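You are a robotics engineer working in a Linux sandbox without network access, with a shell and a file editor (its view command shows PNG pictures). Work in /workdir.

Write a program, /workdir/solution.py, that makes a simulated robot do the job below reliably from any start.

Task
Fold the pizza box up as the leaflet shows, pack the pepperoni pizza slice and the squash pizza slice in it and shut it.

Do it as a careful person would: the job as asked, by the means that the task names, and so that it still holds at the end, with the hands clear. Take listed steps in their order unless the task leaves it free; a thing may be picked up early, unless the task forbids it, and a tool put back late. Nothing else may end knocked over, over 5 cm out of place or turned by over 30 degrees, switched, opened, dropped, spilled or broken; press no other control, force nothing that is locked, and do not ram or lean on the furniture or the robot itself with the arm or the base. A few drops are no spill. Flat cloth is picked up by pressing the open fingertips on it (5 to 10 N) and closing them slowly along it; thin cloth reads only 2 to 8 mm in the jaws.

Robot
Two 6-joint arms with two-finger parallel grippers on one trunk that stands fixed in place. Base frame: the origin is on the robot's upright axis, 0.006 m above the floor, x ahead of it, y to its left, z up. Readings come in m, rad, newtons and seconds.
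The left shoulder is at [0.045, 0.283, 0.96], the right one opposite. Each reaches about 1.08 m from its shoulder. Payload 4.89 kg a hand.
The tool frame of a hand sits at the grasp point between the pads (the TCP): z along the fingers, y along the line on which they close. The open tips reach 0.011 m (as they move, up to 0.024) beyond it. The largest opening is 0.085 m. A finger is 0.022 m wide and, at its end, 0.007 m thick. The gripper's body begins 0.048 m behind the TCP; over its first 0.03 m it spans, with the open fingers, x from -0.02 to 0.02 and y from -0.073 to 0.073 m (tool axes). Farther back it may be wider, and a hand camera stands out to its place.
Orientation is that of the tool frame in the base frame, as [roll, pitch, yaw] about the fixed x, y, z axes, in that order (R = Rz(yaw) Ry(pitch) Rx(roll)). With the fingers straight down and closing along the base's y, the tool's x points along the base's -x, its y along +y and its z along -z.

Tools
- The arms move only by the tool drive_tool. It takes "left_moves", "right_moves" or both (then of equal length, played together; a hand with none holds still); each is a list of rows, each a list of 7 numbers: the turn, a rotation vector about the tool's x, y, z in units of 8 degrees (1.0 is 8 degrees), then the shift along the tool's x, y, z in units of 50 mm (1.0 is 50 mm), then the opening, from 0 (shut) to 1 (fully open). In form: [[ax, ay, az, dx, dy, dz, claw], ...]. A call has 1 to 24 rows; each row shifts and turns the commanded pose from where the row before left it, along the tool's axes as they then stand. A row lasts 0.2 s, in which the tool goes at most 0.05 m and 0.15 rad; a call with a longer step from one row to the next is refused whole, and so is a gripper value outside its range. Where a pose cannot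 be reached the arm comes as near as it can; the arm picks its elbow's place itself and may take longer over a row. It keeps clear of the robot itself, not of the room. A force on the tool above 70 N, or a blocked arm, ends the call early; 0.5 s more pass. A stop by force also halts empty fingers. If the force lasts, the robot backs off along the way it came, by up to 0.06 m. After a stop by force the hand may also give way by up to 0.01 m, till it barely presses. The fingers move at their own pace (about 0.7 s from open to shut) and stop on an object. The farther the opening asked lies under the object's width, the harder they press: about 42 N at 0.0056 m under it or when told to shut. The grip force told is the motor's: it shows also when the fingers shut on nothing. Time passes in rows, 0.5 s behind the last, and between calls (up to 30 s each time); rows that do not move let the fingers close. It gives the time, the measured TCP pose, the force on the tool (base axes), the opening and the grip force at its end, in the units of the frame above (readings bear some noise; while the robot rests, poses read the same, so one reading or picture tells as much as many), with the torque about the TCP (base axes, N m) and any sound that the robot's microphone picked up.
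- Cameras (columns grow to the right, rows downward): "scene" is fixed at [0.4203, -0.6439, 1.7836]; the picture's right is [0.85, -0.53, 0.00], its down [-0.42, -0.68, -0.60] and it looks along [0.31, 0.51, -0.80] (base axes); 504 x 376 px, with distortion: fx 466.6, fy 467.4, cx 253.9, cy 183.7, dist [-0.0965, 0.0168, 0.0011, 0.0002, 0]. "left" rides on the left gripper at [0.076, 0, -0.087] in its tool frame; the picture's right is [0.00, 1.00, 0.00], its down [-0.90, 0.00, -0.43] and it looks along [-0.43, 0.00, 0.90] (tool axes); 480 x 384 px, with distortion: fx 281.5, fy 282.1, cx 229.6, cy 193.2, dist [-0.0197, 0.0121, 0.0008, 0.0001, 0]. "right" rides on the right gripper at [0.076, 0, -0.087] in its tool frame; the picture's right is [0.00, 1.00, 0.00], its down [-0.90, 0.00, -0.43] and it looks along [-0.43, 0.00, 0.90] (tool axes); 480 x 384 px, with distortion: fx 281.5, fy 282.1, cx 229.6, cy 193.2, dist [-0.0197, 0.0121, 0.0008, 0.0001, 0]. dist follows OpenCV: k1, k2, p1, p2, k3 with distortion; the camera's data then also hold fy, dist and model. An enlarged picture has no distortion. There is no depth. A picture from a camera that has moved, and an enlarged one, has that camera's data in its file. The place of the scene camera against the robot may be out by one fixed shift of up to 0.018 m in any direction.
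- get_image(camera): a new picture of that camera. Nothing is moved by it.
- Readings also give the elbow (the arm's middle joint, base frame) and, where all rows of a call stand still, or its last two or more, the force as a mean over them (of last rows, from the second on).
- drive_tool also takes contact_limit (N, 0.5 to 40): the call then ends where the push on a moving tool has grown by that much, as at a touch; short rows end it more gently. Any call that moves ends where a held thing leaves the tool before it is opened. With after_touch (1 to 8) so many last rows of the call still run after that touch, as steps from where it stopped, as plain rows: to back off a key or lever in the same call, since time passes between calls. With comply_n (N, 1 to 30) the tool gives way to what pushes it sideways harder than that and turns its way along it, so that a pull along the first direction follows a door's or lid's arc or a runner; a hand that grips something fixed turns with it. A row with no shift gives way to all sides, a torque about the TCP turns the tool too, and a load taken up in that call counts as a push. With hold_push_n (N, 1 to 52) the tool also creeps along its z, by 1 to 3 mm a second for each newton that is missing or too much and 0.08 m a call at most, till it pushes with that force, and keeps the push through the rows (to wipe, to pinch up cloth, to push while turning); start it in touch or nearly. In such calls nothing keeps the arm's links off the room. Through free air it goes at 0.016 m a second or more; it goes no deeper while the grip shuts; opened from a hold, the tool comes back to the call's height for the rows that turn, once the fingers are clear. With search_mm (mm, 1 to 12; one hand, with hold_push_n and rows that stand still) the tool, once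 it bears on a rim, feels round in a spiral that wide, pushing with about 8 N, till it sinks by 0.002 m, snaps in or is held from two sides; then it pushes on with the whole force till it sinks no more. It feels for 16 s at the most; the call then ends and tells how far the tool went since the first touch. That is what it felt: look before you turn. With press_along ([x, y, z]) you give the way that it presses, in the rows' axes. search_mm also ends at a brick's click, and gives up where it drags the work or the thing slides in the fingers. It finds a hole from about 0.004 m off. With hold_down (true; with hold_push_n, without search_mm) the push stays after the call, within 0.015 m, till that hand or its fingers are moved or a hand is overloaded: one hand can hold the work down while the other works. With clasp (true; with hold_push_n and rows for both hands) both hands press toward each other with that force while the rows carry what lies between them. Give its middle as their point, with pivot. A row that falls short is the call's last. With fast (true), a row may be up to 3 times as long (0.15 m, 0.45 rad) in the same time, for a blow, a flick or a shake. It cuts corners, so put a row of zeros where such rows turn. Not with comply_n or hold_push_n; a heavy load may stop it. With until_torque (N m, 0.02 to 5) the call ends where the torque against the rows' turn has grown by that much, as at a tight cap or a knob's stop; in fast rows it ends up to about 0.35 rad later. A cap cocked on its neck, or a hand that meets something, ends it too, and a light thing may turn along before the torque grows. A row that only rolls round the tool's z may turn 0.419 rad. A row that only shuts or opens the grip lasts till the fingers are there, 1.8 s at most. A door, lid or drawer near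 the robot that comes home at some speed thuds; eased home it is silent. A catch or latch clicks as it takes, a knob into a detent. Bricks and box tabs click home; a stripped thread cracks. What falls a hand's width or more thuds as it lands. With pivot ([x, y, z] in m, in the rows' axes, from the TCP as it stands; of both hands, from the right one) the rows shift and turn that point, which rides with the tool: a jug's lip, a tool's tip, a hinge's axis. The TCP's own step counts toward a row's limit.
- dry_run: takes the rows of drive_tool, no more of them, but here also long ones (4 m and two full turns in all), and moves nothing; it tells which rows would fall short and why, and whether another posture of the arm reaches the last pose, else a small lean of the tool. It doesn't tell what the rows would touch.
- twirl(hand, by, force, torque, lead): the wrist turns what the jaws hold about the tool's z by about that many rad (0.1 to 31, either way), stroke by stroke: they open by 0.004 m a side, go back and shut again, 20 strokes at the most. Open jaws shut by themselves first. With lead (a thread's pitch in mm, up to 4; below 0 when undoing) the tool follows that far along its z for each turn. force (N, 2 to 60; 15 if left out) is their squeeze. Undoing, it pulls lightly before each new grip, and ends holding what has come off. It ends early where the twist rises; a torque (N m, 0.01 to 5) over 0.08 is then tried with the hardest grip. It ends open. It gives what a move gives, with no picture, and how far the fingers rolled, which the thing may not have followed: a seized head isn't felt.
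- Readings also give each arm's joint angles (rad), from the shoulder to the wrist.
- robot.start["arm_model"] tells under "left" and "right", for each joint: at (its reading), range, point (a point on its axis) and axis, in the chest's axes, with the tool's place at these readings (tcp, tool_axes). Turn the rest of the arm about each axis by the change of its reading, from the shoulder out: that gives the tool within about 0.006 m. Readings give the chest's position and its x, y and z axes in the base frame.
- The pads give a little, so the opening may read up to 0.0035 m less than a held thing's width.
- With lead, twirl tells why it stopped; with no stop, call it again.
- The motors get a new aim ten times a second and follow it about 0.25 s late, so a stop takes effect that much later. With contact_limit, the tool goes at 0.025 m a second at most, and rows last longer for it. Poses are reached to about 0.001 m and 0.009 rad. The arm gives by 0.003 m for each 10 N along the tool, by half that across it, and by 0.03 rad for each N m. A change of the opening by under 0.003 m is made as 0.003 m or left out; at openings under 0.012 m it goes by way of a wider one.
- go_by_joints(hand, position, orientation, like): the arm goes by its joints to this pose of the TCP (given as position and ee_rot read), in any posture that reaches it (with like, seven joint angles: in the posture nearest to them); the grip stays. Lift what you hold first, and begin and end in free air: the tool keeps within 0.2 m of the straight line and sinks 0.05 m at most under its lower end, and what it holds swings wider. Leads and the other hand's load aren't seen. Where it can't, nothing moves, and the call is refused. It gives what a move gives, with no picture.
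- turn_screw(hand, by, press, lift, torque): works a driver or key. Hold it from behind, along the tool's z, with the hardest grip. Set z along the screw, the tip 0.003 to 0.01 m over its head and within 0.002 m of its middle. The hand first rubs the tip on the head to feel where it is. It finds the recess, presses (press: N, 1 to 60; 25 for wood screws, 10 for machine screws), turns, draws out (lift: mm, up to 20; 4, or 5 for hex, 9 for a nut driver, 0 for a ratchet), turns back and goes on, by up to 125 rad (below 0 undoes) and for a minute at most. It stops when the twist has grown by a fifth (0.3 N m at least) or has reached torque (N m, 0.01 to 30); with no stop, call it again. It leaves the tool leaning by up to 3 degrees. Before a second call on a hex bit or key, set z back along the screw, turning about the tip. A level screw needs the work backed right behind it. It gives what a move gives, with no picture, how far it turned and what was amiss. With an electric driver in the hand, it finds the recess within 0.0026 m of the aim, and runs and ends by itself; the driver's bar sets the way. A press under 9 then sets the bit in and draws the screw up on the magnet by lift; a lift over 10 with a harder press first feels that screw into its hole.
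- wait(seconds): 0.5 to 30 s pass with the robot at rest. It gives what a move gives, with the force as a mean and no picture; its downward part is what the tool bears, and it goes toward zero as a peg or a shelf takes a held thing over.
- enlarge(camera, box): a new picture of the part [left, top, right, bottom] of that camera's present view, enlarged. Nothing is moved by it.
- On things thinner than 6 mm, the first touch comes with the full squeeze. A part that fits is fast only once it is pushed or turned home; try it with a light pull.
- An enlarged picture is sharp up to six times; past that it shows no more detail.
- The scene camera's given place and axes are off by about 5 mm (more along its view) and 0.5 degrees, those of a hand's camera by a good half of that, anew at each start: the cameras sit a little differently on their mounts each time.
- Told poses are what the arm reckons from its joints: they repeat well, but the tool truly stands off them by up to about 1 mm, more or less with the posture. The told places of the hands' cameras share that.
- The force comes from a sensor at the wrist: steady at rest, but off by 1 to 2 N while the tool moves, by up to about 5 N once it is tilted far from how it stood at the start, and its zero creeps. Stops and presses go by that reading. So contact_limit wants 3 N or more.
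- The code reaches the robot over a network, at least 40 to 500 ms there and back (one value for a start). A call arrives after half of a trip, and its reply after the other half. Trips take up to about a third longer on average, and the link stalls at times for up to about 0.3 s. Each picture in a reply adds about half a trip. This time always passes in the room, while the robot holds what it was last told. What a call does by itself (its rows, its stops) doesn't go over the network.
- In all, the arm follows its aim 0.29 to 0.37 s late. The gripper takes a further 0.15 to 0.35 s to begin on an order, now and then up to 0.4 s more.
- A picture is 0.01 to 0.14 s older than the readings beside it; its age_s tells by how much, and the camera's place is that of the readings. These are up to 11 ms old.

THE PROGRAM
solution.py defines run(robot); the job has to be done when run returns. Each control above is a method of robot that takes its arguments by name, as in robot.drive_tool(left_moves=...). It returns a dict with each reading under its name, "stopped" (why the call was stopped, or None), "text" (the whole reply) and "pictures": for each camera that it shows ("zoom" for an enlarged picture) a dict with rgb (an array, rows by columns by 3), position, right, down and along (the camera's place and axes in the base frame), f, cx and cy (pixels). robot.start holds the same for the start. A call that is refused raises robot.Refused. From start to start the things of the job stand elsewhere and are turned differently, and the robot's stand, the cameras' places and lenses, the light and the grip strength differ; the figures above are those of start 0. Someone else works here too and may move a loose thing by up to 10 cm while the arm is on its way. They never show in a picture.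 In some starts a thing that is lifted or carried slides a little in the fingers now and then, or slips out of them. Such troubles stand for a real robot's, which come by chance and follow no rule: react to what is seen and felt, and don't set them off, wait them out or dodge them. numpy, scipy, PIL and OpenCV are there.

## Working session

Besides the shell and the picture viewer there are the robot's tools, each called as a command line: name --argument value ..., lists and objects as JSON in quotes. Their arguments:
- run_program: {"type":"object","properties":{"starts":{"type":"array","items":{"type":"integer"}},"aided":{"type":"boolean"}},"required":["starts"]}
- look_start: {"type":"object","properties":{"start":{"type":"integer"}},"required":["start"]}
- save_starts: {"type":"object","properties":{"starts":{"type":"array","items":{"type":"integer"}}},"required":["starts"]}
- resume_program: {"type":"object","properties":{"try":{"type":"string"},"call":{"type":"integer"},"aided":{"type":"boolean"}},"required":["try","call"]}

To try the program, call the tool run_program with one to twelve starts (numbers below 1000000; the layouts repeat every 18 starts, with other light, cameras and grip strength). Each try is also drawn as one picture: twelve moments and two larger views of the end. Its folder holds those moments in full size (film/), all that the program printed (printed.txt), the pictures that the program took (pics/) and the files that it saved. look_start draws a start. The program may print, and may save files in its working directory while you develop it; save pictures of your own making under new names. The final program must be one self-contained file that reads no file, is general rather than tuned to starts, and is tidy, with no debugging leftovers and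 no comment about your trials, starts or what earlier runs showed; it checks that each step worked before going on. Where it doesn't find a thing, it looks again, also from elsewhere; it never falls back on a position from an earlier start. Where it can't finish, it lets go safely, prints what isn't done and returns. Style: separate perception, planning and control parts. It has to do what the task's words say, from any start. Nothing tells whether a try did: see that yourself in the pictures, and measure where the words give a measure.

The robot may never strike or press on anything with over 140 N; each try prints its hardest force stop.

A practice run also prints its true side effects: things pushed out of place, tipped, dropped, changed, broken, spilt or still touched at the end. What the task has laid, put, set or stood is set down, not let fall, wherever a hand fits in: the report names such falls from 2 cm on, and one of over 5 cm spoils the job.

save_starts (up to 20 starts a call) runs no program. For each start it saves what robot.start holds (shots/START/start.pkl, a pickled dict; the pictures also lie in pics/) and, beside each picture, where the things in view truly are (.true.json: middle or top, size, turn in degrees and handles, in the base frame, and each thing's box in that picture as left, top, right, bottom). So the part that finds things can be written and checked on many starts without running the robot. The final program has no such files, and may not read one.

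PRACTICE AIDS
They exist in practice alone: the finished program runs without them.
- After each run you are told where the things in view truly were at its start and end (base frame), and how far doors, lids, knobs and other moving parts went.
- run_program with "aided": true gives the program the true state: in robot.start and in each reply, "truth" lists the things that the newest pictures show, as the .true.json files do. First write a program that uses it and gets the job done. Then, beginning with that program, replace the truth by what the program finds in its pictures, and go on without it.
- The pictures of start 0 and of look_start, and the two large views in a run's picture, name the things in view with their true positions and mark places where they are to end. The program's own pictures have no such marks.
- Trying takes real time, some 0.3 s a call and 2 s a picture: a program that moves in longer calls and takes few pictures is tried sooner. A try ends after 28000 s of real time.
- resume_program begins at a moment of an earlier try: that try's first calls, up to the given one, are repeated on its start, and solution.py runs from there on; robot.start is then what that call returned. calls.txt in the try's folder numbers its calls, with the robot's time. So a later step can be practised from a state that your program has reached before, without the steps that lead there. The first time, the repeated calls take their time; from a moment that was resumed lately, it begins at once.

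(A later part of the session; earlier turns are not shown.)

run_program --starts '[18,26,27,10,11,12,13,14,33,19]' --aided true

```text
start 18: the program ran to its end; ended at 633 s after 257 calls; force stops 0; side effects: none; picture: runs/044_start18/film.png
truly, at the start (base frame, m): pizza box middle [0.807, 0.09, 0.734], turned 10.0 degrees; pepperoni pizza slice middle [0.863, -0.338, 0.752], turned 22.0 degrees; pizza box inside top [0.807, 0.092, 0.735], turned 10.0 degrees; squash pizza slice middle [0.831, -0.243, 0.752], turned 15.0 degrees; pizza box left lid wing middle [0.668, 0.298, 0.734], turned to 0.0 degrees (shut 90.0, open 0.0); pizza box left back ear middle [0.679, 0.184, 0.734], turned to 0.0 degrees (shut 90.0, open 0.0); pizza box lid middle [0.768, 0.313, 0.734], turned to 0.0 degrees (shut 90.0, open 0.0); pizza box back wall middle [0.787, 0.204, 0.734], turned to -0.0 degrees (shut 90.0, open 0.0); pizza box left side middle [0.698, 0.071, 0.734], turned to 0.0 degrees (shut 90.0, open 0.0); pizza box lid flap middle [0.75, 0.417, 0.734], turned to 0.0 degrees (shut 90.0, open 0.0); pizza box left front ear middle [0.719, -0.045, 0.734], turned to -0.0 degrees (shut 90.0, open 0.0); serving board middle [0.847, -0.291, 0.737], turned 18.0 degrees; pizza box right lid wing middle [0.867, 0.333, 0.734], turned to 0.0 degrees (shut 90.0, open 0.0); pizza box inner wall middle [0.837, -0.078, 0.734], turned to 0.0 degrees (shut 90.0, open 0.0); pizza box right back ear middle [0.896, 0.222, 0.734], turned to 0.0 degrees (shut 90.0, open 0.0); pizza box wall top middle [0.832, -0.051, 0.734], turned to -0.0 degrees (shut 90.0, open 0.0)
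truly, at the end (base frame, m): pizza box middle [0.672, 0.071, 0.734], turned 2.0 degrees; pizza box inside top [0.672, 0.072, 0.735], turned 2.0 degrees; pizza box lid middle [0.672, 0.078, 0.783], turned to 91.7 degrees (shut 90.0, open 0.0); pizza box wall top middle [0.675, -0.018, 0.782], turned to 91.9 degrees (shut 90.0, open 0.0); pizza box left lid wing middle [0.592, 0.072, 0.764], turned to 95.1 degrees (shut 90.0, open 0.0); pizza box lid flap middle [0.675, -0.01, 0.765], turned to 87.8 degrees (shut 90.0, open 0.0); pizza box right lid wing middle [0.753, 0.077, 0.764], turned to 94.5 degrees (shut 90.0, open 0.0); pizza box left side middle [0.587, 0.068, 0.758], turned to 91.6 degrees (shut 90.0, open 0.0); pizza box inner wall middle [0.675, -0.014, 0.758], turned to 87.2 degrees (shut 90.0, open 0.0); pizza box right side middle [0.758, 0.073, 0.758], turned to 91.5 degrees (shut 90.0, open 0.0); pizza box front wall middle [0.675, -0.021, 0.758], turned to 89.4 degrees (shut 90.0, open 0.0); pizza box back wall middle [0.67, 0.163, 0.758], turned to 87.4 degrees (shut 90.0, open 0.0); pizza box left back ear middle [0.611, 0.157, 0.757], turned to 91.0 degrees (shut 90.0, open 0.0); pizza box right back ear middle [0.729, 0.16, 0.757], turned to 91.2 degrees (shut 90.0, open 0.0)
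truly, parts that move: pizza box left lid wing turns from 90 (shut) to 0 (open) degrees: 0 at the start, 0 to 161.4 on the way, 95.1 at the end; pizza box left back ear turns from 90 (shut) to 0 (open) degrees: 0 at the start, -68.4 to 160.6 on the way, 91 at the end; pizza box lid turns from 90 (shut) to 0 (open) degrees: 0 at the start, -24.8 to 93.1 on the way, 91.7 at the end; pizza box back wall turns from 90 (shut) to 0 (open) degrees: -0 at the start, -0 to 90.7 on the way, 87.4 at the end; pizza box left side turns from 90 (shut) to 0 (open) degrees: 0 at the start, 0 to 157.7 on the way, 91.6 at the end; pizza box lid flap turns from 90 (shut) to 0 (open) degrees: 0 at the start, 0 to 132.4 on the way, 87.8 at the end; pizza box left front ear turns from 90 (shut) to 0 (open) degrees: -0 at the start, -68.4 to 147.3 on the way, 89.6 at the end; pizza box right lid wing turns from 90 (shut) to 0 (open) degrees: 0 at the start, 0 to 160.6 on the way, 94.5 at the end
The box is folded, packed and shut.

start 26: the program ran to its end; ended at 677 s after 257 calls; force stops 0; side effects: none; picture: runs/044_start26/film.png
truly, at the start (base frame, m): pizza box middle [0.808, -0.02, 0.734], turned -6.0 degrees; pepperoni pizza slice middle [0.927, -0.413, 0.752], turned 24.0 degrees; pizza box inside top [0.808, -0.018, 0.735], turned -6.0 degrees; squash pizza slice middle [0.893, -0.319, 0.752], turned 17.0 degrees; pizza box left back ear middle [0.711, 0.107, 0.734], turned to 0.0 degrees (shut 90.0, open 0.0); pizza box left side middle [0.698, -0.008, 0.734], turned to 0.0 degrees (shut 90.0, open 0.0); pizza box left lid wing middle [0.734, 0.219, 0.734], turned to 0.0 degrees (shut 90.0, open 0.0); pizza box back wall middle [0.821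, 0.095, 0.734], turned to -0.0 degrees (shut 90.0, open 0.0); pizza box left front ear middle [0.685, -0.124, 0.734], turned to -0.0 degrees (shut 90.0, open 0.0); pizza box lid middle [0.834, 0.205, 0.734], turned to 0.0 degrees (shut 90.0, open 0.0); pizza box inner wall middle [0.789, -0.189, 0.734], turned to 0.0 degrees (shut 90.0, open 0.0); pizza box wall top middle [0.792, -0.162, 0.734], turned to -0.0 degrees (shut 90.0, open 0.0); serving board middle [0.91, -0.366, 0.737], turned 20.0 degrees; pizza box front wall middle [0.795, -0.135, 0.734], turned to -0.0 degrees (shut 90.0, open 0.0)
truly, at the end (base frame, m): pizza box middle [0.717, -0.037, 0.734], turned -1.0 degrees; pizza box inside top [0.717, -0.036, 0.735], turned -1.0 degrees; pizza box lid middle [0.717, -0.03, 0.783], turned to 91.6 degrees (shut 90.0, open 0.0); pizza box wall top middle [0.715, -0.126, 0.782], turned to 93.5 degrees (shut 90.0, open 0.0); pizza box left lid wing middle [0.637, -0.032, 0.765], turned to 96.0 degrees (shut 90.0, open 0.0); pizza box lid flap middle [0.715, -0.118, 0.765], turned to 87.8 degrees (shut 90.0, open 0.0); pizza box right lid wing middle [0.797, -0.036, 0.765], turned to 95.2 degrees (shut 90.0, open 0.0); pizza box left side middle [0.631, -0.036, 0.758], turned to 91.6 degrees (shut 90.0, open 0.0); pizza box inner wall middle [0.715, -0.122, 0.758], turned to 85.6 degrees (shut 90.0, open 0.0); pizza box front wall middle [0.715, -0.129, 0.758], turned to 89.4 degrees (shut 90.0, open 0.0); pizza box right side middle [0.803, -0.039, 0.758], turned to 91.4 degrees (shut 90.0, open 0.0); pizza box back wall middle [0.719, 0.055, 0.758], turned to 87.4 degrees (shut 90.0, open 0.0); pizza box left back ear middle [0.66, 0.051, 0.757], turned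 to 91.5 degrees (shut 90.0, open 0.0); pizza box right back ear middle [0.778, 0.049, 0.757], turned to 91.4 degrees (shut 90.0, open 0.0)
truly, parts that move: pizza box left back ear turns from 90 (shut) to 0 (open) degrees: 0 at the start, -71.6 to 162.2 on the way, 91.5 at the end; pizza box left side turns from 90 (shut) to 0 (open) degrees: 0 at the start, 0 to 158.7 on the way, 91.6 at the end; pizza box left lid wing turns from 90 (shut) to 0 (open) degrees: 0 at the start, 0 to 162.2 on the way, 96 at the end; pizza box back wall turns from 90 (shut) to 0 (open) degrees: -0 at the start, -0 to 90.7 on the way, 87.4 at the end; pizza box left front ear turns from 90 (shut) to 0 (open) degrees: -0 at the start, -71.6 to 149.8 on the way, 89.6 at the end; pizza box lid turns from 90 (shut) to 0 (open) degrees: 0 at the start, -30 to 92.9 on the way, 91.6 at the end; pizza box inner wall turns from 90 (shut) to 0 (open) degrees: 0 at the start, -2.4 to 109.1 on the way, 85.6 at the end; pizza box wall top turns from 90 (shut) to 0 (open) degrees: -0 at the start, -3.3 to 97.9 on the way, 93.5 at the end
The box is folded, packed and shut.

start 27: the program ran to its end; ended at 625 s after 257 calls; force stops 0; side effects: none; picture: runs/044_start27/film.png
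truly, at the start (base frame, m): pizza box middle [0.777, -0.021, 0.746], turned -3.0 degrees; pepperoni pizza slice middle [0.956, -0.338, 0.764], turned 164.0 degrees; pizza box inside top [0.777, -0.019, 0.748], turned -3.0 degrees; squash pizza slice middle [0.923, -0.433, 0.764], turned 157.0 degrees; pizza box left back ear middle [0.672, 0.1, 0.746], turned to 0.0 degrees (shut 90.0, open 0.0); pizza box left lid wing middle [0.687, 0.214, 0.746], turned to 0.0 degrees (shut 90.0, open 0.0); pizza box left side middle [0.666, -0.015, 0.746], turned to 0.0 degrees (shut 90.0, open 0.0); pizza box back wall middle [0.783, 0.095, 0.746], turned to -0.0 degrees (shut 90.0, open 0.0); pizza box lid middle [0.788, 0.205, 0.746], turned to 0.0 degrees (shut 90.0, open 0.0); pizza box left front ear middle [0.661, -0.132, 0.746], turned to -0.0 degrees (shut 90.0, open 0.0); pizza box lid flap middle [0.793, 0.311, 0.746], turned to 0.0 degrees (shut 90.0, open 0.0); pizza box front wall middle [0.771, -0.136, 0.746], turned to -0.0 degrees (shut 90.0, open 0.0); pizza box right back ear middle [0.893, 0.089, 0.746], turned to 0.0 degrees (shut 90.0, open 0.0); pizza box right lid wing middle [0.889, 0.204, 0.746], turned to 0.0 degrees (shut 90.0, open 0.0); pizza box wall top middle [0.77, -0.164, 0.746], turned to -0.0 degrees (shut 90.0, open 0.0); pizza box inner wall middle [0.769, -0.19, 0.746], turned to 0.0 degrees (shut 90.0, open 0.0)
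truly, at the end (base frame, m): pizza box middle [0.731, -0.035, 0.746], turned 0.0 degrees; pizza box lid middle [0.731, -0.028, 0.798], turned to 90.2 degrees (shut 90.0, open 0.0); pizza box wall top middle [0.731, -0.124, 0.794], turned to 94.0 degrees (shut 90.0, open 0.0); pizza box lid flap middle [0.731, -0.116, 0.782], turned to 88.8 degrees (shut 90.0, open 0.0); pizza box left lid wing middle [0.65, -0.032, 0.779], turned to 93.8 degrees (shut 90.0, open 0.0); pizza box right lid wing middle [0.812, -0.032, 0.779], turned to 92.6 degrees (shut 90.0, open 0.0); pizza box left side middle [0.645, -0.036, 0.77], turned to 91.6 degrees (shut 90.0, open 0.0); pizza box inner wall middle [0.731, -0.12, 0.77], turned to 85.2 degrees (shut 90.0, open 0.0); pizza box front wall middle [0.731, -0.127, 0.77], turned to 89.4 degrees (shut 90.0, open 0.0); pizza box right side middle [0.816, -0.035, 0.77], turned to 91.4 degrees (shut 90.0, open 0.0); pizza box back wall middle [0.73, 0.057, 0.77], turned to 87.2 degrees (shut 90.0, open 0.0); pizza box left back ear middle [0.671, 0.052, 0.769], turned to 90.2 degrees (shut 90.0, open 0.0); pizza box right back ear middle [0.789, 0.053, 0.769], turned to 90.4 degrees (shut 90.0, open 0.0)
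truly, parts that move: pizza box left back ear turns from 90 (shut) to 0 (open) degrees: 0 at the start, -71.2 to 160.4 on the way, 90.2 at the end; pizza box left lid wing turns from 90 (shut) to 0 (open) degrees: 0 at the start, 0 to 160.4 on the way, 93.8 at the end; pizza box left side turns from 90 (shut) to 0 (open) degrees: 0 at the start, 0 to 158.6 on the way, 91.6 at the end; pizza box back wall turns from 90 (shut) to 0 (open) degrees: -0 at the start, -0 to 90.6 on the way, 87.2 at the end; pizza box lid turns from 90 (shut) to 0 (open) degrees: 0 at the start, -25 to 93.3 on the way, 90.2 at the end; pizza box left front ear turns from 90 (shut) to 0 (open) degrees: -0 at the start, -71.2 to 147 on the way, 89.6 at the end; pizza box lid flap turns from 90 (shut) to 0 (open) degrees: 0 at the start, 0 to 135.8 on the way, 88.8 at the end; pizza box front wall turns from 90 (shut) to 0 (open) degrees: -0 at the start, -0 to 90.6 on the way, 89.4 at the end
The box is folded, packed and shut.

start 10: the program ran to its end; ended at 658 s after 269 calls; force stops 0; side effects: none; picture: runs/044_start10/film.png
truly, at the start (base frame, m): pizza box middle [0.81, 0.094, 0.747], turned 1.0 degrees; pepperoni pizza slice middle [0.902, -0.273, 0.765], turned 112.0 degrees; pizza box inside top [0.81, 0.095, 0.748], turned 1.0 degrees; squash pizza slice middle [0.807, -0.305, 0.765], turned 105.0 degrees; pizza box left back ear middle [0.697, 0.206, 0.747], turned to 0.0 degrees (shut 90.0, open 0.0); pizza box left side middle [0.699, 0.091, 0.747], turned to 0.0 degrees (shut 90.0, open 0.0); pizza box left lid wing middle [0.704, 0.321, 0.747], turned to 0.0 degrees (shut 90.0, open 0.0); pizza box back wall middle [0.807, 0.209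, 0.747], turned to -0.0 degrees (shut 90.0, open 0.0); pizza box left front ear middle [0.702, -0.026, 0.747], turned to -0.0 degrees (shut 90.0, open 0.0); pizza box lid middle [0.805, 0.32, 0.747], turned to 0.0 degrees (shut 90.0, open 0.0); serving board middle [0.854, -0.289, 0.75], turned 108.0 degrees; pizza box inner wall middle [0.814, -0.077, 0.747], turned to 0.0 degrees (shut 90.0, open 0.0); pizza box front wall middle [0.813, -0.022, 0.747], turned to -0.0 degrees (shut 90.0, open 0.0); pizza box lid flap middle [0.803, 0.426, 0.747], turned to 0.0 degrees (shut 90.0, open 0.0); pizza box wall top middle [0.813, -0.05, 0.747], turned to -0.0 degrees (shut 90.0, open 0.0)
truly, at the end (base frame, m): pizza box middle [0.697, 0.071, 0.747], turned 2.0 degrees; pizza box lid middle [0.697, 0.078, 0.797], turned to 90.9 degrees (shut 90.0, open 0.0); pizza box wall top middle [0.701, -0.017, 0.794], turned to 94.0 degrees (shut 90.0, open 0.0); pizza box lid flap middle [0.7, -0.009, 0.78], turned to 88.4 degrees (shut 90.0, open 0.0); pizza box left lid wing middle [0.616, 0.072, 0.779], turned to 92.2 degrees (shut 90.0, open 0.0); pizza box right lid wing middle [0.778, 0.078, 0.779], turned to 93.6 degrees (shut 90.0, open 0.0); pizza box left side middle [0.612, 0.068, 0.771], turned to 91.5 degrees (shut 90.0, open 0.0); pizza box inner wall middle [0.7, -0.013, 0.77], turned to 85.1 degrees (shut 90.0, open 0.0); pizza box right side middle [0.783, 0.074, 0.771], turned to 91.5 degrees (shut 90.0, open 0.0); pizza box front wall middle [0.701, -0.021, 0.771], turned to 89.4 degrees (shut 90.0, open 0.0); pizza box back wall middle [0.694, 0.164, 0.771], turned to 87.3 degrees (shut 90.0, open 0.0); pizza box left back ear middle [0.635, 0.157, 0.77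], turned to 90.9 degrees (shut 90.0, open 0.0); pizza box right back ear middle [0.753, 0.161, 0.77], turned to 91.1 degrees (shut 90.0, open 0.0)
truly, parts that move: pizza box left back ear turns from 90 (shut) to 0 (open) degrees: 0 at the start, -68.1 to 163 on the way, 90.9 at the end; pizza box left side turns from 90 (shut) to 0 (open) degrees: 0 at the start, 0 to 157.6 on the way, 91.5 at the end; pizza box left lid wing turns from 90 (shut) to 0 (open) degrees: 0 at the start, 0 to 157.6 on the way, 92.2 at the end; pizza box back wall turns from 90 (shut) to 0 (open) degrees: -0 at the start, -0 to 90.7 on the way, 87.3 at the end; pizza box left front ear turns from 90 (shut) to 0 (open) degrees: -0 at the start, -68.2 to 148.2 on the way, 89.6 at the end; pizza box lid turns from 90 (shut) to 0 (open) degrees: 0 at the start, -25.6 to 93.2 on the way, 90.9 at the end; pizza box inner wall turns from 90 (shut) to 0 (open) degrees: 0 at the start, -3.4 to 108.7 on the way, 85.1 at the end; pizza box front wall turns from 90 (shut) to 0 (open) degrees: -0 at the start, -0 to 90.6 on the way, 89.4 at the end
The box is folded, packed and shut.

start 11: the program ran to its end; ended at 675 s after 281 calls; force stops 0; side effects: none; picture: runs/044_start11/film.png
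truly, at the start (base frame, m): pizza box middle [0.82, -0.015, 0.745], turned 21.0 degrees; pepperoni pizza slice middle [0.89, -0.448, 0.763], turned -21.0 degrees; pizza box inside top [0.82, -0.014, 0.746], turned 21.0 degrees; squash pizza slice middle [0.933, -0.358, 0.763], turned -28.0 degrees; pizza box left lid wing middle [0.644, 0.163, 0.745], turned to 0.0 degrees (shut 90.0, open 0.0); pizza box left back ear middle [0.676, 0.053, 0.745], turned to 0.0 degrees (shut 90.0, open 0.0); pizza box lid middle [0.74, 0.196, 0.745], turned to 0.0 degrees (shut 90.0, open 0.0); pizza box back wall middle [0.779, 0.093, 0.745], turned to -0.0 degrees (shut 90.0, open 0.0); pizza box left side middle [0.717, -0.055, 0.745], turned to 0.0 degrees (shut 90.0, open 0.0); serving board middle [0.911, -0.403, 0.748], turned -25.0 degrees; pizza box lid flap middle [0.702, 0.295, 0.745], turned to 0.0 degrees (shut 90.0, open 0.0); pizza box left front ear middle [0.759, -0.165, 0.745], turned to -0.0 degrees (shut 90.0, open 0.0); pizza box right lid wing middle [0.833, 0.235, 0.745], turned to 0.0 degrees (shut 90.0, open 0.0); pizza box inner wall middle [0.881, -0.174, 0.745], turned to 0.0 degrees (shut 90.0, open 0.0); pizza box right back ear middle [0.883, 0.132, 0.745], turned to 0.0 degrees (shut 90.0, open 0.0); pizza box wall top middle [0.871, -0.149, 0.745], turned to -0.0 degrees (shut 90.0, open 0.0)
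truly, at the end (base frame, m): pizza box middle [0.745, -0.024, 0.745], turned -6.0 degrees; pizza box inside top [0.745, -0.022, 0.746], turned -6.0 degrees; pizza box lid middle [0.745, -0.017, 0.794], turned to 91.8 degrees (shut 90.0, open 0.0); pizza box wall top middle [0.735, -0.112, 0.793], turned to 93.8 degrees (shut 90.0, open 0.0); pizza box left lid wing middle [0.665, -0.012, 0.776], turned to 94.2 degrees (shut 90.0, open 0.0); pizza box lid flap middle [0.736, -0.104, 0.776], turned to 87.7 degrees (shut 90.0, open 0.0); pizza box right lid wing middle [0.825, -0.029, 0.776], turned to 95.4 degrees (shut 90.0, open 0.0); pizza box left side middle [0.659, -0.015, 0.769], turned to 91.5 degrees (shut 90.0, open 0.0); pizza box inner wall middle [0.736, -0.108, 0.769], turned to 85.4 degrees (shut 90.0, open 0.0); pizza box front wall middle [0.735, -0.115, 0.769], turned to 89.4 degrees (shut 90.0, open 0.0); pizza box right side middle [0.83, -0.033, 0.769], turned to 91.5 degrees (shut 90.0, open 0.0); pizza box back wall middle [0.754, 0.068, 0.769], turned to 87.4 degrees (shut 90.0, open 0.0); pizza box left back ear middle [0.695, 0.069, 0.768], turned to 91.3 degrees (shut 90.0, open 0.0); pizza box right back ear middle [0.812, 0.057, 0.768], turned to 91.4 degrees (shut 90.0, open 0.0)
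truly, parts that move: pizza box left lid wing turns from 90 (shut) to 0 (open) degrees: 0 at the start, 0 to 160.6 on the way, 94.2 at the end; pizza box left back ear turns from 90 (shut) to 0 (open) degrees: 0 at the start, -70.2 to 162.1 on the way, 91.3 at the end; pizza box lid turns from 90 (shut) to 0 (open) degrees: 0 at the start, -29.8 to 93.1 on the way, 91.8 at the end; pizza box back wall turns from 90 (shut) to 0 (open) degrees: -0 at the start, -0 to 90.7 on the way, 87.4 at the end; pizza box left side turns from 90 (shut) to 0 (open) degrees: 0 at the start, 0 to 158.3 on the way, 91.5 at the end; pizza box lid flap turns from 90 (shut) to 0 (open) degrees: 0 at the start, 0 to 134.9 on the way, 87.7 at the end; pizza box left front ear turns from 90 (shut) to 0 (open) degrees: -0 at the start, -70.3 to 148 on the way, 89.6 at the end; pizza box right lid wing turns from 90 (shut) to 0 (open) degrees: 0 at the start, 0 to 162.1 on the way, 95.4 at the end
The box is folded, packed and shut.

start 12: the program ran to its end; ended at 710 s after 306 calls; force stops 0; side effects: none; picture: runs/044_start12/film.png
truly, at the start (base frame, m): pizza box middle [0.864, -0.084, 0.738], turned 35.0 degrees; pepperoni pizza slice middle [0.77, -0.372, 0.756], turned -124.0 degrees; pizza box inside top [0.863, -0.083, 0.739], turned 35.0 degrees; squash pizza slice middle [0.849, -0.434, 0.756], turned -131.0 degrees; pizza box left lid wing middle [0.651, 0.047, 0.738], turned to 0.0 degrees (shut 90.0, open 0.0); pizza box lid middle [0.735, 0.102, 0.738], turned to -0.0 degrees (shut 90.0, open 0.0); pizza box lid flap middle [0.675, 0.189, 0.738], turned to 0.0 degrees (shut 90.0, open 0.0); pizza box left back ear middle [0.708,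 -0.052, 0.738], turned to 0.0 degrees (shut 90.0, open 0.0); pizza box back wall middle [0.798, 0.011, 0.738], turned to -0.0 degrees (shut 90.0, open 0.0); pizza box right lid wing middle [0.816, 0.162, 0.738], turned to 0.0 degrees (shut 90.0, open 0.0); pizza box right back ear middle [0.889, 0.074, 0.738], turned to 0.0 degrees (shut 90.0, open 0.0); pizza box left side middle [0.773, -0.147, 0.738], turned to 0.0 degrees (shut 90.0, open 0.0); serving board middle [0.81, -0.403, 0.741], turned -128.0 degrees; pizza box right side middle [0.955, -0.021, 0.738], turned to 0.0 degrees (shut 90.0, open 0.0)
truly, at the end (base frame, m): pizza box middle [0.75, -0.057, 0.738], turned -11.0 degrees; pizza box lid middle [0.752, -0.05, 0.788], turned to 91.2 degrees (shut 90.0, open 0.0); pizza box wall top middle [0.733, -0.144, 0.786], turned to 92.9 degrees (shut 90.0, open 0.0); pizza box lid flap middle [0.735, -0.136, 0.771], turned to 88.1 degrees (shut 90.0, open 0.0); pizza box left lid wing middle [0.672, -0.038, 0.77], turned to 94.7 degrees (shut 90.0, open 0.0); pizza box right lid wing middle [0.83, -0.07, 0.77], turned to 93.4 degrees (shut 90.0, open 0.0); pizza box left side middle [0.666, -0.041, 0.762], turned to 91.6 degrees (shut 90.0, open 0.0); pizza box inner wall middle [0.734, -0.14, 0.762], turned to 86.3 degrees (shut 90.0, open 0.0); pizza box front wall middle [0.732, -0.147, 0.762], turned to 89.4 degrees (shut 90.0, open 0.0); pizza box right side middle [0.835, -0.074, 0.762], turned to 91.5 degrees (shut 90.0, open 0.0); pizza box back wall middle [0.768, 0.034, 0.762], turned to 87.3 degrees (shut 90.0, open 0.0); pizza box left back ear middle [0.71, 0.04, 0.761], turned to 90.7 degrees (shut 90.0, open 0.0); pizza box right back ear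 middle [0.825, 0.017, 0.761], turned to 91.0 degrees (shut 90.0, open 0.0); serving board middle [0.804, -0.407, 0.741], turned -125.0 degrees
truly, parts that move: pizza box left lid wing turns from 90 (shut) to 0 (open) degrees: 0 at the start, 0 to 160.8 on the way, 94.7 at the end; pizza box lid turns from 90 (shut) to 0 (open) degrees: -0 at the start, -25.6 to 93 on the way, 91.2 at the end; pizza box lid flap turns from 90 (shut) to 0 (open) degrees: 0 at the start, 0 to 133.7 on the way, 88.1 at the end; pizza box left back ear turns from 90 (shut) to 0 (open) degrees: 0 at the start, -69.5 to 161.7 on the way, 90.7 at the end; pizza box back wall turns from 90 (shut) to 0 (open) degrees: -0 at the start, -0 to 90.7 on the way, 87.3 at the end; pizza box right lid wing turns from 90 (shut) to 0 (open) degrees: 0 at the start, 0 to 158.7 on the way, 93.4 at the end; pizza box right back ear turns from 90 (shut) to 0 (open) degrees: 0 at the start, -72.9 to 165.1 on the way, 91 at the end; pizza box left side turns from 90 (shut) to 0 (open) degrees: 0 at the start, 0 to 158.1 on the way, 91.6 at the end
The box is folded, packed and shut.

start 13: the program ran to its end; ended at 587 s after 259 calls; force stops 0; side effects: none; picture: runs/044_start13/film.png
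truly, at the start (base frame, m): pizza box middle [0.807, 0.05, 0.742], turned -3.0 degrees; pepperoni pizza slice middle [0.829, -0.285, 0.76], turned -115.0 degrees; pizza box inside top [0.808, 0.052, 0.743], turned -3.0 degrees; squash pizza slice middle [0.916, -0.334, 0.76], turned -122.0 degrees; pizza box left back ear middle [0.704, 0.172, 0.742], turned to 0.0 degrees (shut 90.0, open 0.0); pizza box left side middle [0.697, 0.057, 0.742], turned to 0.0 degrees (shut 90.0, open 0.0); pizza box left lid wing middle [0.721, 0.285, 0.742], turned to 0.0 degrees (shut 90.0, open 0.0); serving board middle [0.872, -0.309, 0.745], turned -119.0 degrees; pizza box inner wall middle [0.797, -0.12, 0.742], turned to 0.0 degrees (shut 90.0, open 0.0); pizza box left front ear middle [0.69, -0.06, 0.742], turned to -0.0 degrees (shut 90.0, open 0.0); pizza box back wall middle [0.814, 0.166, 0.742], turned to -0.0 degrees (shut 90.0, open 0.0); pizza box wall top middle [0.799, -0.093, 0.742], turned to -0.0 degrees (shut 90.0, open 0.0); pizza box lid middle [0.821, 0.276, 0.742], turned to 0.0 degrees (shut 90.0, open 0.0); pizza box front wall middle [0.8, -0.065, 0.742], turned to -0.0 degrees (shut 90.0, open 0.0); pizza box lid flap middle [0.827, 0.382, 0.742], turned to 0.0 degrees (shut 90.0, open 0.0); pizza box right front ear middle [0.911, -0.074, 0.742], turned to -0.0 degrees (shut 90.0, open 0.0)
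truly, at the end (base frame, m): pizza box middle [0.681, 0.026, 0.742], turned 3.0 degrees; pizza box lid middle [0.68, 0.033, 0.793], turned to 90.7 degrees (shut 90.0, open 0.0); pizza box wall top middle [0.685, -0.063, 0.789], turned to 93.8 degrees (shut 90.0, open 0.0); pizza box lid flap middle [0.685, -0.054, 0.776], turned to 88.5 degrees (shut 90.0, open 0.0); pizza box left lid wing middle [0.6, 0.025, 0.774], turned to 93.4 degrees (shut 90.0, open 0.0); pizza box right lid wing middle [0.761, 0.033, 0.774], turned to 94.8 degrees (shut 90.0, open 0.0); pizza box left side middle [0.595, 0.021, 0.766], turned to 91.6 degrees (shut 90.0, open 0.0); pizza box inner wall middle [0.685, -0.059, 0.766], turned to 85.3 degrees (shut 90.0, open 0.0); pizza box front wall middle [0.685, -0.066, 0.766], turned to 89.4 degrees (shut 90.0, open 0.0); pizza box right side middle [0.766, 0.03, 0.766], turned to 91.5 degrees (shut 90.0, open 0.0); pizza box back wall middle [0.676, 0.118, 0.766], turned to 87.3 degrees (shut 90.0, open 0.0); pizza box left back ear middle [0.617, 0.111, 0.765], turned to 90.7 degrees (shut 90.0, open 0.0); pizza box right back ear middle [0.735, 0.117, 0.765], turned to 90.6 degrees (shut 90.0, open 0.0); pizza box leaflet middle [1.066, 0.109, 0.873], turned -84.0 degrees
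truly, parts that move: pizza box left back ear turns from 90 (shut) to 0 (open) degrees: 0 at the start, -71.5 to 159.6 on the way, 90.7 at the end; pizza box left side turns from 90 (shut) to 0 (open) degrees: 0 at the start, 0 to 158.8 on the way, 91.6 at the end; pizza box left lid wing turns from 90 (shut) to 0 (open) degrees: 0 at the start, 0 to 160 on the way, 93.4 at the end; pizza box inner wall turns from 90 (shut) to 0 (open) degrees: 0 at the start, -3 to 109.6 on the way, 85.3 at the end; pizza box left front ear turns from 90 (shut) to 0 (open) degrees: -0 at the start, -71.5 to 149.8 on the way, 89.6 at the end; pizza box back wall turns from 90 (shut) to 0 (open) degrees: -0 at the start, -0 to 90.6 on the way, 87.3 at the end; pizza box wall top turns from 90 (shut) to 0 (open) degrees: -0 at the start, -3.6 to 97.9 on the way, 93.8 at the end; pizza box lid turns from 90 (shut) to 0 (open) degrees: 0 at the start, -28.3 to 93.1 on the way, 90.7 at the end
The box is folded, packed and shut.

start 14: the program ran to its end; ended at 659 s after 257 calls; force stops 0; side effects: none; picture: runs/044_start14/film.png
truly, at the start (base frame, m): pizza box middle [0.754, -0.02, 0.734], turned 15.0 degrees; pepperoni pizza slice middle [0.866, -0.403, 0.753], turned 78.0 degrees; pizza box inside top [0.753, -0.019, 0.736], turned 15.0 degrees; squash pizza slice middle [0.77, -0.376, 0.753], turned 71.0 degrees; pizza box left back ear middle [0.617, 0.061, 0.734], turned to 0.0 degrees (shut 90.0, open 0.0); pizza box left side middle [0.647, -0.05, 0.734], turned to 0.0 degrees (shut 90.0, open 0.0); pizza box left lid wing middle [0.596, 0.174, 0.734], turned to 0.0 degrees (shut 90.0, open 0.0); pizza box back wall middle [0.723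, 0.091, 0.734], turned to -0.0 degrees (shut 90.0, open 0.0); pizza box lid middle [0.693, 0.198, 0.734], turned to 0.0 degrees (shut 90.0, open 0.0); pizza box left front ear middle [0.679, -0.163, 0.734], turned to -0.0 degrees (shut 90.0, open 0.0); pizza box front wall middle [0.785, -0.132, 0.734], turned to -0.0 degrees (shut 90.0, open 0.0); pizza box lid flap middle [0.665, 0.3, 0.734], turned to 0.0 degrees (shut 90.0, open 0.0); pizza box right back ear middle [0.83, 0.12, 0.734], turned to 0.0 degrees (shut 90.0, open 0.0); pizza box right lid wing middle [0.79, 0.228, 0.734], turned to 0.0 degrees (shut 90.0, open 0.0); pizza box right side middle [0.861, 0.009, 0.734], turned to 0.0 degrees (shut 90.0, open 0.0); pizza box wall top middle [0.792, -0.158, 0.734], turned to -0.0 degrees (shut 90.0, open 0.0)
truly, at the end (base frame, m): pizza box middle [0.688, -0.029, 0.734], turned -4.0 degrees; pizza box lid middle [0.689, -0.022, 0.785], turned to 90.7 degrees (shut 90.0, open 0.0); pizza box wall top middle [0.683, -0.117, 0.782], turned to 92.8 degrees (shut 90.0, open 0.0); pizza box lid flap middle [0.683, -0.109, 0.769], turned to 88.5 degrees (shut 90.0, open 0.0); pizza box left lid wing middle [0.608, -0.021, 0.767], turned to 95.3 degrees (shut 90.0, open 0.0); pizza box right lid wing middle [0.769, -0.031, 0.767], turned to 94.6 degrees (shut 90.0, open 0.0); pizza box left side middle [0.603, -0.024, 0.758], turned to 91.6 degrees (shut 90.0, open 0.0); pizza box inner wall middle [0.683, -0.114, 0.758], turned to 86.3 degrees (shut 90.0, open 0.0); pizza box front wall middle [0.682, -0.121, 0.758], turned to 89.4 degrees (shut 90.0, open 0.0); pizza box right side middle [0.774, -0.035, 0.758], turned to 91.5 degrees (shut 90.0, open 0.0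); pizza box back wall middle [0.694, 0.064, 0.758], turned to 87.3 degrees (shut 90.0, open 0.0); pizza box left back ear middle [0.635, 0.062, 0.757], turned to 91.0 degrees (shut 90.0, open 0.0); pizza box right back ear middle [0.753, 0.055, 0.758], turned to 91.3 degrees (shut 90.0, open 0.0)
truly, parts that move: pizza box left back ear turns from 90 (shut) to 0 (open) degrees: 0 at the start, -68.5 to 161.3 on the way, 91 at the end; pizza box left side turns from 90 (shut) to 0 (open) degrees: 0 at the start, 0 to 157.7 on the way, 91.6 at the end; pizza box left lid wing turns from 90 (shut) to 0 (open) degrees: 0 at the start, 0 to 161.4 on the way, 95.3 at the end; pizza box back wall turns from 90 (shut) to 0 (open) degrees: -0 at the start, -0 to 90.7 on the way, 87.3 at the end; pizza box lid turns from 90 (shut) to 0 (open) degrees: 0 at the start, -28.2 to 93 on the way, 90.7 at the end; pizza box left front ear turns from 90 (shut) to 0 (open) degrees: -0 at the start, -68.6 to 144.9 on the way, 89.6 at the end; pizza box front wall turns from 90 (shut) to 0 (open) degrees: -0 at the start, -0 to 90.6 on the way, 89.4 at the end; pizza box lid flap turns from 90 (shut) to 0 (open) degrees: 0 at the start, 0 to 135.1 on the way, 88.5 at the end
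The box is folded, packed and shut.

start 33: the program ran to its end; ended at 521 s after 223 calls; force stops 0; side effects: none; picture: runs/044_start33/film.png
truly, at the start (base frame, m): pizza box middle [0.741, 0.014, 0.749], turned 16.0 degrees; pepperoni pizza slice middle [0.863, -0.304, 0.767], turned -86.0 degrees; pizza box inside top [0.74, 0.015, 0.75], turned 16.0 degrees; squash pizza slice middle [0.963, -0.305, 0.767], turned -93.0 degrees; pizza box left lid wing middle [0.582, 0.207, 0.749], turned to 0.0 degrees (shut 90.0, open 0.0); pizza box left back ear middle [0.603, 0.095, 0.749], turned to 0.0 degrees (shut 90.0, open 0.0); pizza box lid middle [0.679, 0.231, 0.749], turned to 0.0 degrees (shut 90.0, open 0.0); pizza box back wall middle [0.709, 0.125, 0.749], turned to -0.0 degrees (shut 90.0, open 0.0); pizza box left side middle [0.634, -0.016, 0.749], turned to 0.0 degrees (shut 90.0, open 0.0); pizza box lid flap middle [0.651, 0.333, 0.749], turned to 0.0 degrees (shut 90.0, open 0.0); pizza box left front ear middle [0.666, -0.129, 0.749], turned to -0.0 degrees (shut 90.0, open 0.0); pizza box right lid wing middle [0.776, 0.262, 0.749], turned to 0.0 degrees (shut 90.0, open 0.0); pizza box right back ear middle [0.816, 0.154, 0.749], turned to 0.0 degrees (shut 90.0, open 0.0); pizza box inner wall middle [0.787, -0.15, 0.749], turned to 0.0 degrees (shut 90.0, open 0.0); pizza box wall top middle [0.779, -0.124, 0.749], turned to -0.0 degrees (shut 90.0, open 0.0); pizza box front wall middle [0.772, -0.098, 0.749], turned to -0.0 degrees (shut 90.0, open 0.0)
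truly, at the end (base frame, m): pizza box middle [0.634, -0.001, 0.749], turned 3.0 degrees; pepperoni pizza slice middle [0.893, -0.301, 0.767], turned -87.0 degrees; pizza box inside top [0.634, 0.001, 0.75], turned 3.0 degrees; squash pizza slice middle [0.963, -0.305, 0.767], turned -93.0 degrees; pizza box lid flap middle [0.619, 0.288, 0.859], turned to 76.9 degrees (shut 90.0, open 0.0); pizza box left lid wing middle [0.543, 0.203, 0.826], turned to 95.1 degrees (shut 90.0, open 0.0); pizza box wall top middle [0.639, -0.089, 0.796], turned to 92.5 degrees (shut 90.0, open 0.0); pizza box lid middle [0.623, 0.211, 0.808], turned to -13.1 degrees (shut 90.0, open 0.0); pizza box front wall middle [0.639, -0.092, 0.773], turned to 89.4 degrees (shut 90.0, open 0.0); pizza box inner wall middle [0.639, -0.085, 0.773], turned to 86.7 degrees (shut 90.0, open 0.0); pizza box right lid wing middle [0.704, 0.211, 0.826], turned to 93.6 degrees (shut 90.0, open 0.0); pizza box left side middle [0.549, -0.005, 0.773], turned to 91.5 degrees (shut 90.0, open 0.0); pizza box right side middle [0.72, 0.004, 0.773], turned to 91.5 degrees (shut 90.0, open 0.0); pizza box back wall middle [0.628, 0.111, 0.762], turned to 34.6 degrees (shut 90.0, open 0.0); pizza box left back ear middle [0.571, 0.083, 0.772], turned to 92.7 degrees (shut 90.0, open 0.0); pizza box right back ear middle [0.688, 0.09, 0.772], turned to 92.4 degrees (shut 90.0, open 0.0)
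truly, parts that move: pizza box left lid wing turns from 90 (shut) to 0 (open) degrees: 0 at the start, 0 to 161.9 on the way, 95.1 at the end; pizza box left back ear turns from 90 (shut) to 0 (open) degrees: 0 at the start, -69 to 160.5 on the way, 92.7 at the end; pizza box lid turns from 90 (shut) to 0 (open) degrees: 0 at the start, -29.6 to 0 on the way, -13.1 at the end; pizza box back wall turns from 90 (shut) to 0 (open) degrees: -0 at the start, -0 to 89.5 on the way, 34.6 at the end; pizza box left side turns from 90 (shut) to 0 (open) degrees: 0 at the start, 0 to 157.9 on the way, 91.5 at the end; pizza box lid flap turns from 90 (shut) to 0 (open) degrees: 0 at the start, 0 to 134.2 on the way, 76.9 at the end; pizza box left front ear turns from 90 (shut) to 0 (open) degrees: -0 at the start, -69 to 145.5 on the way, 89.6 at the end; pizza box right lid wing turns from 90 (shut) to 0 (open) degrees: 0 at the start, 0 to 159.9 on the way, 93.6 at the end
Gave up because a finger came down on something. Not done: pack the pepperoni slice; pack the squash slice; shut the lid; push the box back onto the table.

start 19: the program ran to its end; ended at 656 s after 258 calls; force stops 0; side effects: none; picture: runs/044_start19/film.png
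truly, at the start (base frame, m): pizza box middle [0.854, -0.034, 0.734], turned 30.0 degrees; pepperoni pizza slice middle [0.896, -0.441, 0.753], turned -7.0 degrees; pizza box inside top [0.853, -0.033, 0.736], turned 30.0 degrees; squash pizza slice middle [0.915, -0.342, 0.753], turned -14.0 degrees; pizza box left lid wing middle [0.651, 0.114, 0.734], turned to 0.0 degrees (shut 90.0, open 0.0); pizza box lid flap middle [0.687, 0.253, 0.734], turned to 0.0 degrees (shut 90.0, open 0.0); pizza box lid middle [0.74, 0.161, 0.734], turned to -0.0 degrees (shut 90.0, open 0.0); pizza box left back ear middle [0.7, 0.01, 0.734], turned to 0.0 degrees (shut 90.0, open 0.0); pizza box right lid wing middle [0.826, 0.215, 0.734], turned to 0.0 degrees (shut 90.0, open 0.0); pizza box back wall middle [0.796, 0.066, 0.734], turned to -0.0 degrees (shut 90.0, open 0.0); serving board middle [0.905, -0.392, 0.738], turned -11.0 degrees; pizza box right back ear middle [0.891, 0.121, 0.734], turned to 0.0 degrees (shut 90.0, open 0.0); pizza box left front ear middle [0.817, -0.191, 0.734], turned to -0.0 degrees (shut 90.0, open 0.0); pizza box left side middle [0.758, -0.09, 0.734], turned to 0.0 degrees (shut 90.0, open 0.0)
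truly, at the end (base frame, m): pizza box middle [0.8, -0.011, 0.734], turned -4.0 degrees; pizza box lid middle [0.801, -0.004, 0.785], turned to 90.9 degrees (shut 90.0, open 0.0); pizza box wall top middle [0.794, -0.1, 0.782], turned to 92.6 degrees (shut 90.0, open 0.0); pizza box lid flap middle [0.795, -0.091, 0.768], turned to 88.4 degrees (shut 90.0, open 0.0); pizza box left lid wing middle [0.72, -0.002, 0.767], turned to 95.1 degrees (shut 90.0, open 0.0); pizza box right lid wing middle [0.881, -0.014, 0.767], turned to 94.1 degrees (shut 90.0, open 0.0); pizza box left side middle [0.715, -0.005, 0.759], turned to 91.6 degrees (shut 90.0, open 0.0); pizza box inner wall middle [0.794, -0.096, 0.759], turned to 86.5 degrees (shut 90.0, open 0.0); pizza box front wall middle [0.794, -0.103, 0.759], turned to 89.4 degrees (shut 90.0, open 0.0); pizza box right side middle [0.886, -0.018, 0.759], turned to 91.5 degrees (shut 90.0, open 0.0); pizza box back wall middle [0.807, 0.081, 0.759], turned to 87.3 degrees (shut 90.0, open 0.0); pizza box left back ear middle [0.748, 0.08, 0.758], turned to 91.0 degrees (shut 90.0, open 0.0); pizza box right back ear middle [0.865, 0.072, 0.758], turned to 91.2 degrees (shut 90.0, open 0.0)
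truly, parts that move: pizza box left lid wing turns from 90 (shut) to 0 (open) degrees: 0 at the start, 0 to 161.2 on the way, 95.1 at the end; pizza box lid flap turns from 90 (shut) to 0 (open) degrees: 0 at the start, 0 to 134.4 on the way, 88.4 at the end; pizza box lid turns from 90 (shut) to 0 (open) degrees: -0 at the start, -27 to 92.9 on the way, 90.9 at the end; pizza box left back ear turns from 90 (shut) to 0 (open) degrees: 0 at the start, -70.9 to 161 on the way, 91 at the end; pizza box right lid wing turns from 90 (shut) to 0 (open) degrees: 0 at the start, 0 to 159.8 on the way, 94.1 at the end; pizza box back wall turns from 90 (shut) to 0 (open) degrees: -0 at the start, -0 to 90.7 on the way, 87.3 at the end; pizza box right back ear turns from 90 (shut) to 0 (open) degrees: 0 at the start, -72.8 to 164.8 on the way, 91.2 at the end; pizza box left front ear turns from 90 (shut) to 0 (open) degrees: -0 at the start, -70.9 to 148.4 on the way, 89.6 at the end
The box is folded, packed and shut.
```

```bash
cd /workdir; python3 dev/sum.py 044
```

```text
044_start10 3:RS93,LS92,mv6,0,-2 4:RB96,LB95 5:RF83,LF86 (click, click) 6:WT91 8:RW94,LW92 9:FL78 10:BW36,LD-11 
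   [12] TROUBLE a finger came down on something 13:BW87,LD90,FL89 err [3.1, 3.0, 0.4]
044_start11 3:RS94,LS93 4:RB96,LB94 5:RF85,LF85 (click, click) 6:WT91 7:mv-8,3,-1 8:RW96,LW94 9:FL78 10:BW35,LD-13 (11:left-tool) 
   [11] TROUBLE the pepperoni slice has slipped from the fingers 13:BW87,LD90,FL88 err [2.3, 4.1, 0.3]
044_start12 3:RS94,LS93,mv7,-1,-2 4:RB96,LB94 5:RF86,LF82 (click, click) 6:WT93 8:RW94,LW95 9:FL77 10:BW35,LD-11 
   [12] TROUBLE the squash slice is not between the fingers 
   [12] TROUBLE the squash slice is not between the fingers 13:BW87,LD91,FL87 err [3.2, 1.9, 0.5]
044_start13 3:RS94,LS94,mv6,1,-2 4:RB94,LB92 5:RF83,LF86 (click, click) 6:WT93 8:RW95,LW94 9:FL78 10:BW35,LD-12 (12:left-tool) 13:BW87,LD90,FL89 err [2.4, 2.8, 0.4]
044_start14 3:RS93,LS93,mv6,0,-2 4:RB96,LB94 5:RF86,LF84 (click, click) 6:WT90 7:mv-6,2,-1 8:RW95,LW96 9:FL78 10:BW35,LD-12 13:BW87,LD90,FL88 err [1.9, 1.7, 0.2]
044_start18 3:RS94,LS93 4:RB95,LB93 5:RF85,LF85 (click, click) 6:WT92 8:RW95,LW95 9:FL76 10:BW35,LD-10 13:BW87,LD92,FL87 err [0.7, 1.1, 0.2]
044_start19 3:RS94,LS94,mv7,0,-2 4:RB96,LB94 5:RF83,LF86 (click, click) 6:WT91 8:RW94,LW95 9:FL78 10:BW35,LD-12 13:BW87,LD90,FL88 err [2.2, 4.1, 0.7]
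044_start26 3:RS94,LS94,mv6,0,-2 4:RB97,LB95 5:RF84,LF87 (click, click) 6:WT91 8:RW95,LW96 9:FL77 10:BW35,LD-14 13:BW87,LD90,FL88 err [2.3, 2.5, 0.6]
044_start27 3:RS94,LS94,mv6,0,-2 4:RB94,LB93 5:RF84,LF85 (click, click) 6:WT93 7:mv-6,1,-1 8:RW93,LW94 9:FL78 10:BW36,LD-10 13:BW87,LD90,FL89 err [1.6, 3.0, 0.4]
044_start33 3:RS94,LS93,mv6,0,-1 4:RB93,LB93 5:RF84,LF84 (click, click) 6:WT92 7:mv-6,3,-1 8:RW94,LW95 9:FL77 10:BW35,LD-13 
   [11] TROUBLE a finger came down on something 
   [11] TROUBLE a finger came down on something 
   [11] TROUBLE a finger came down on something err [1.4, 3.9, 0.3]
```

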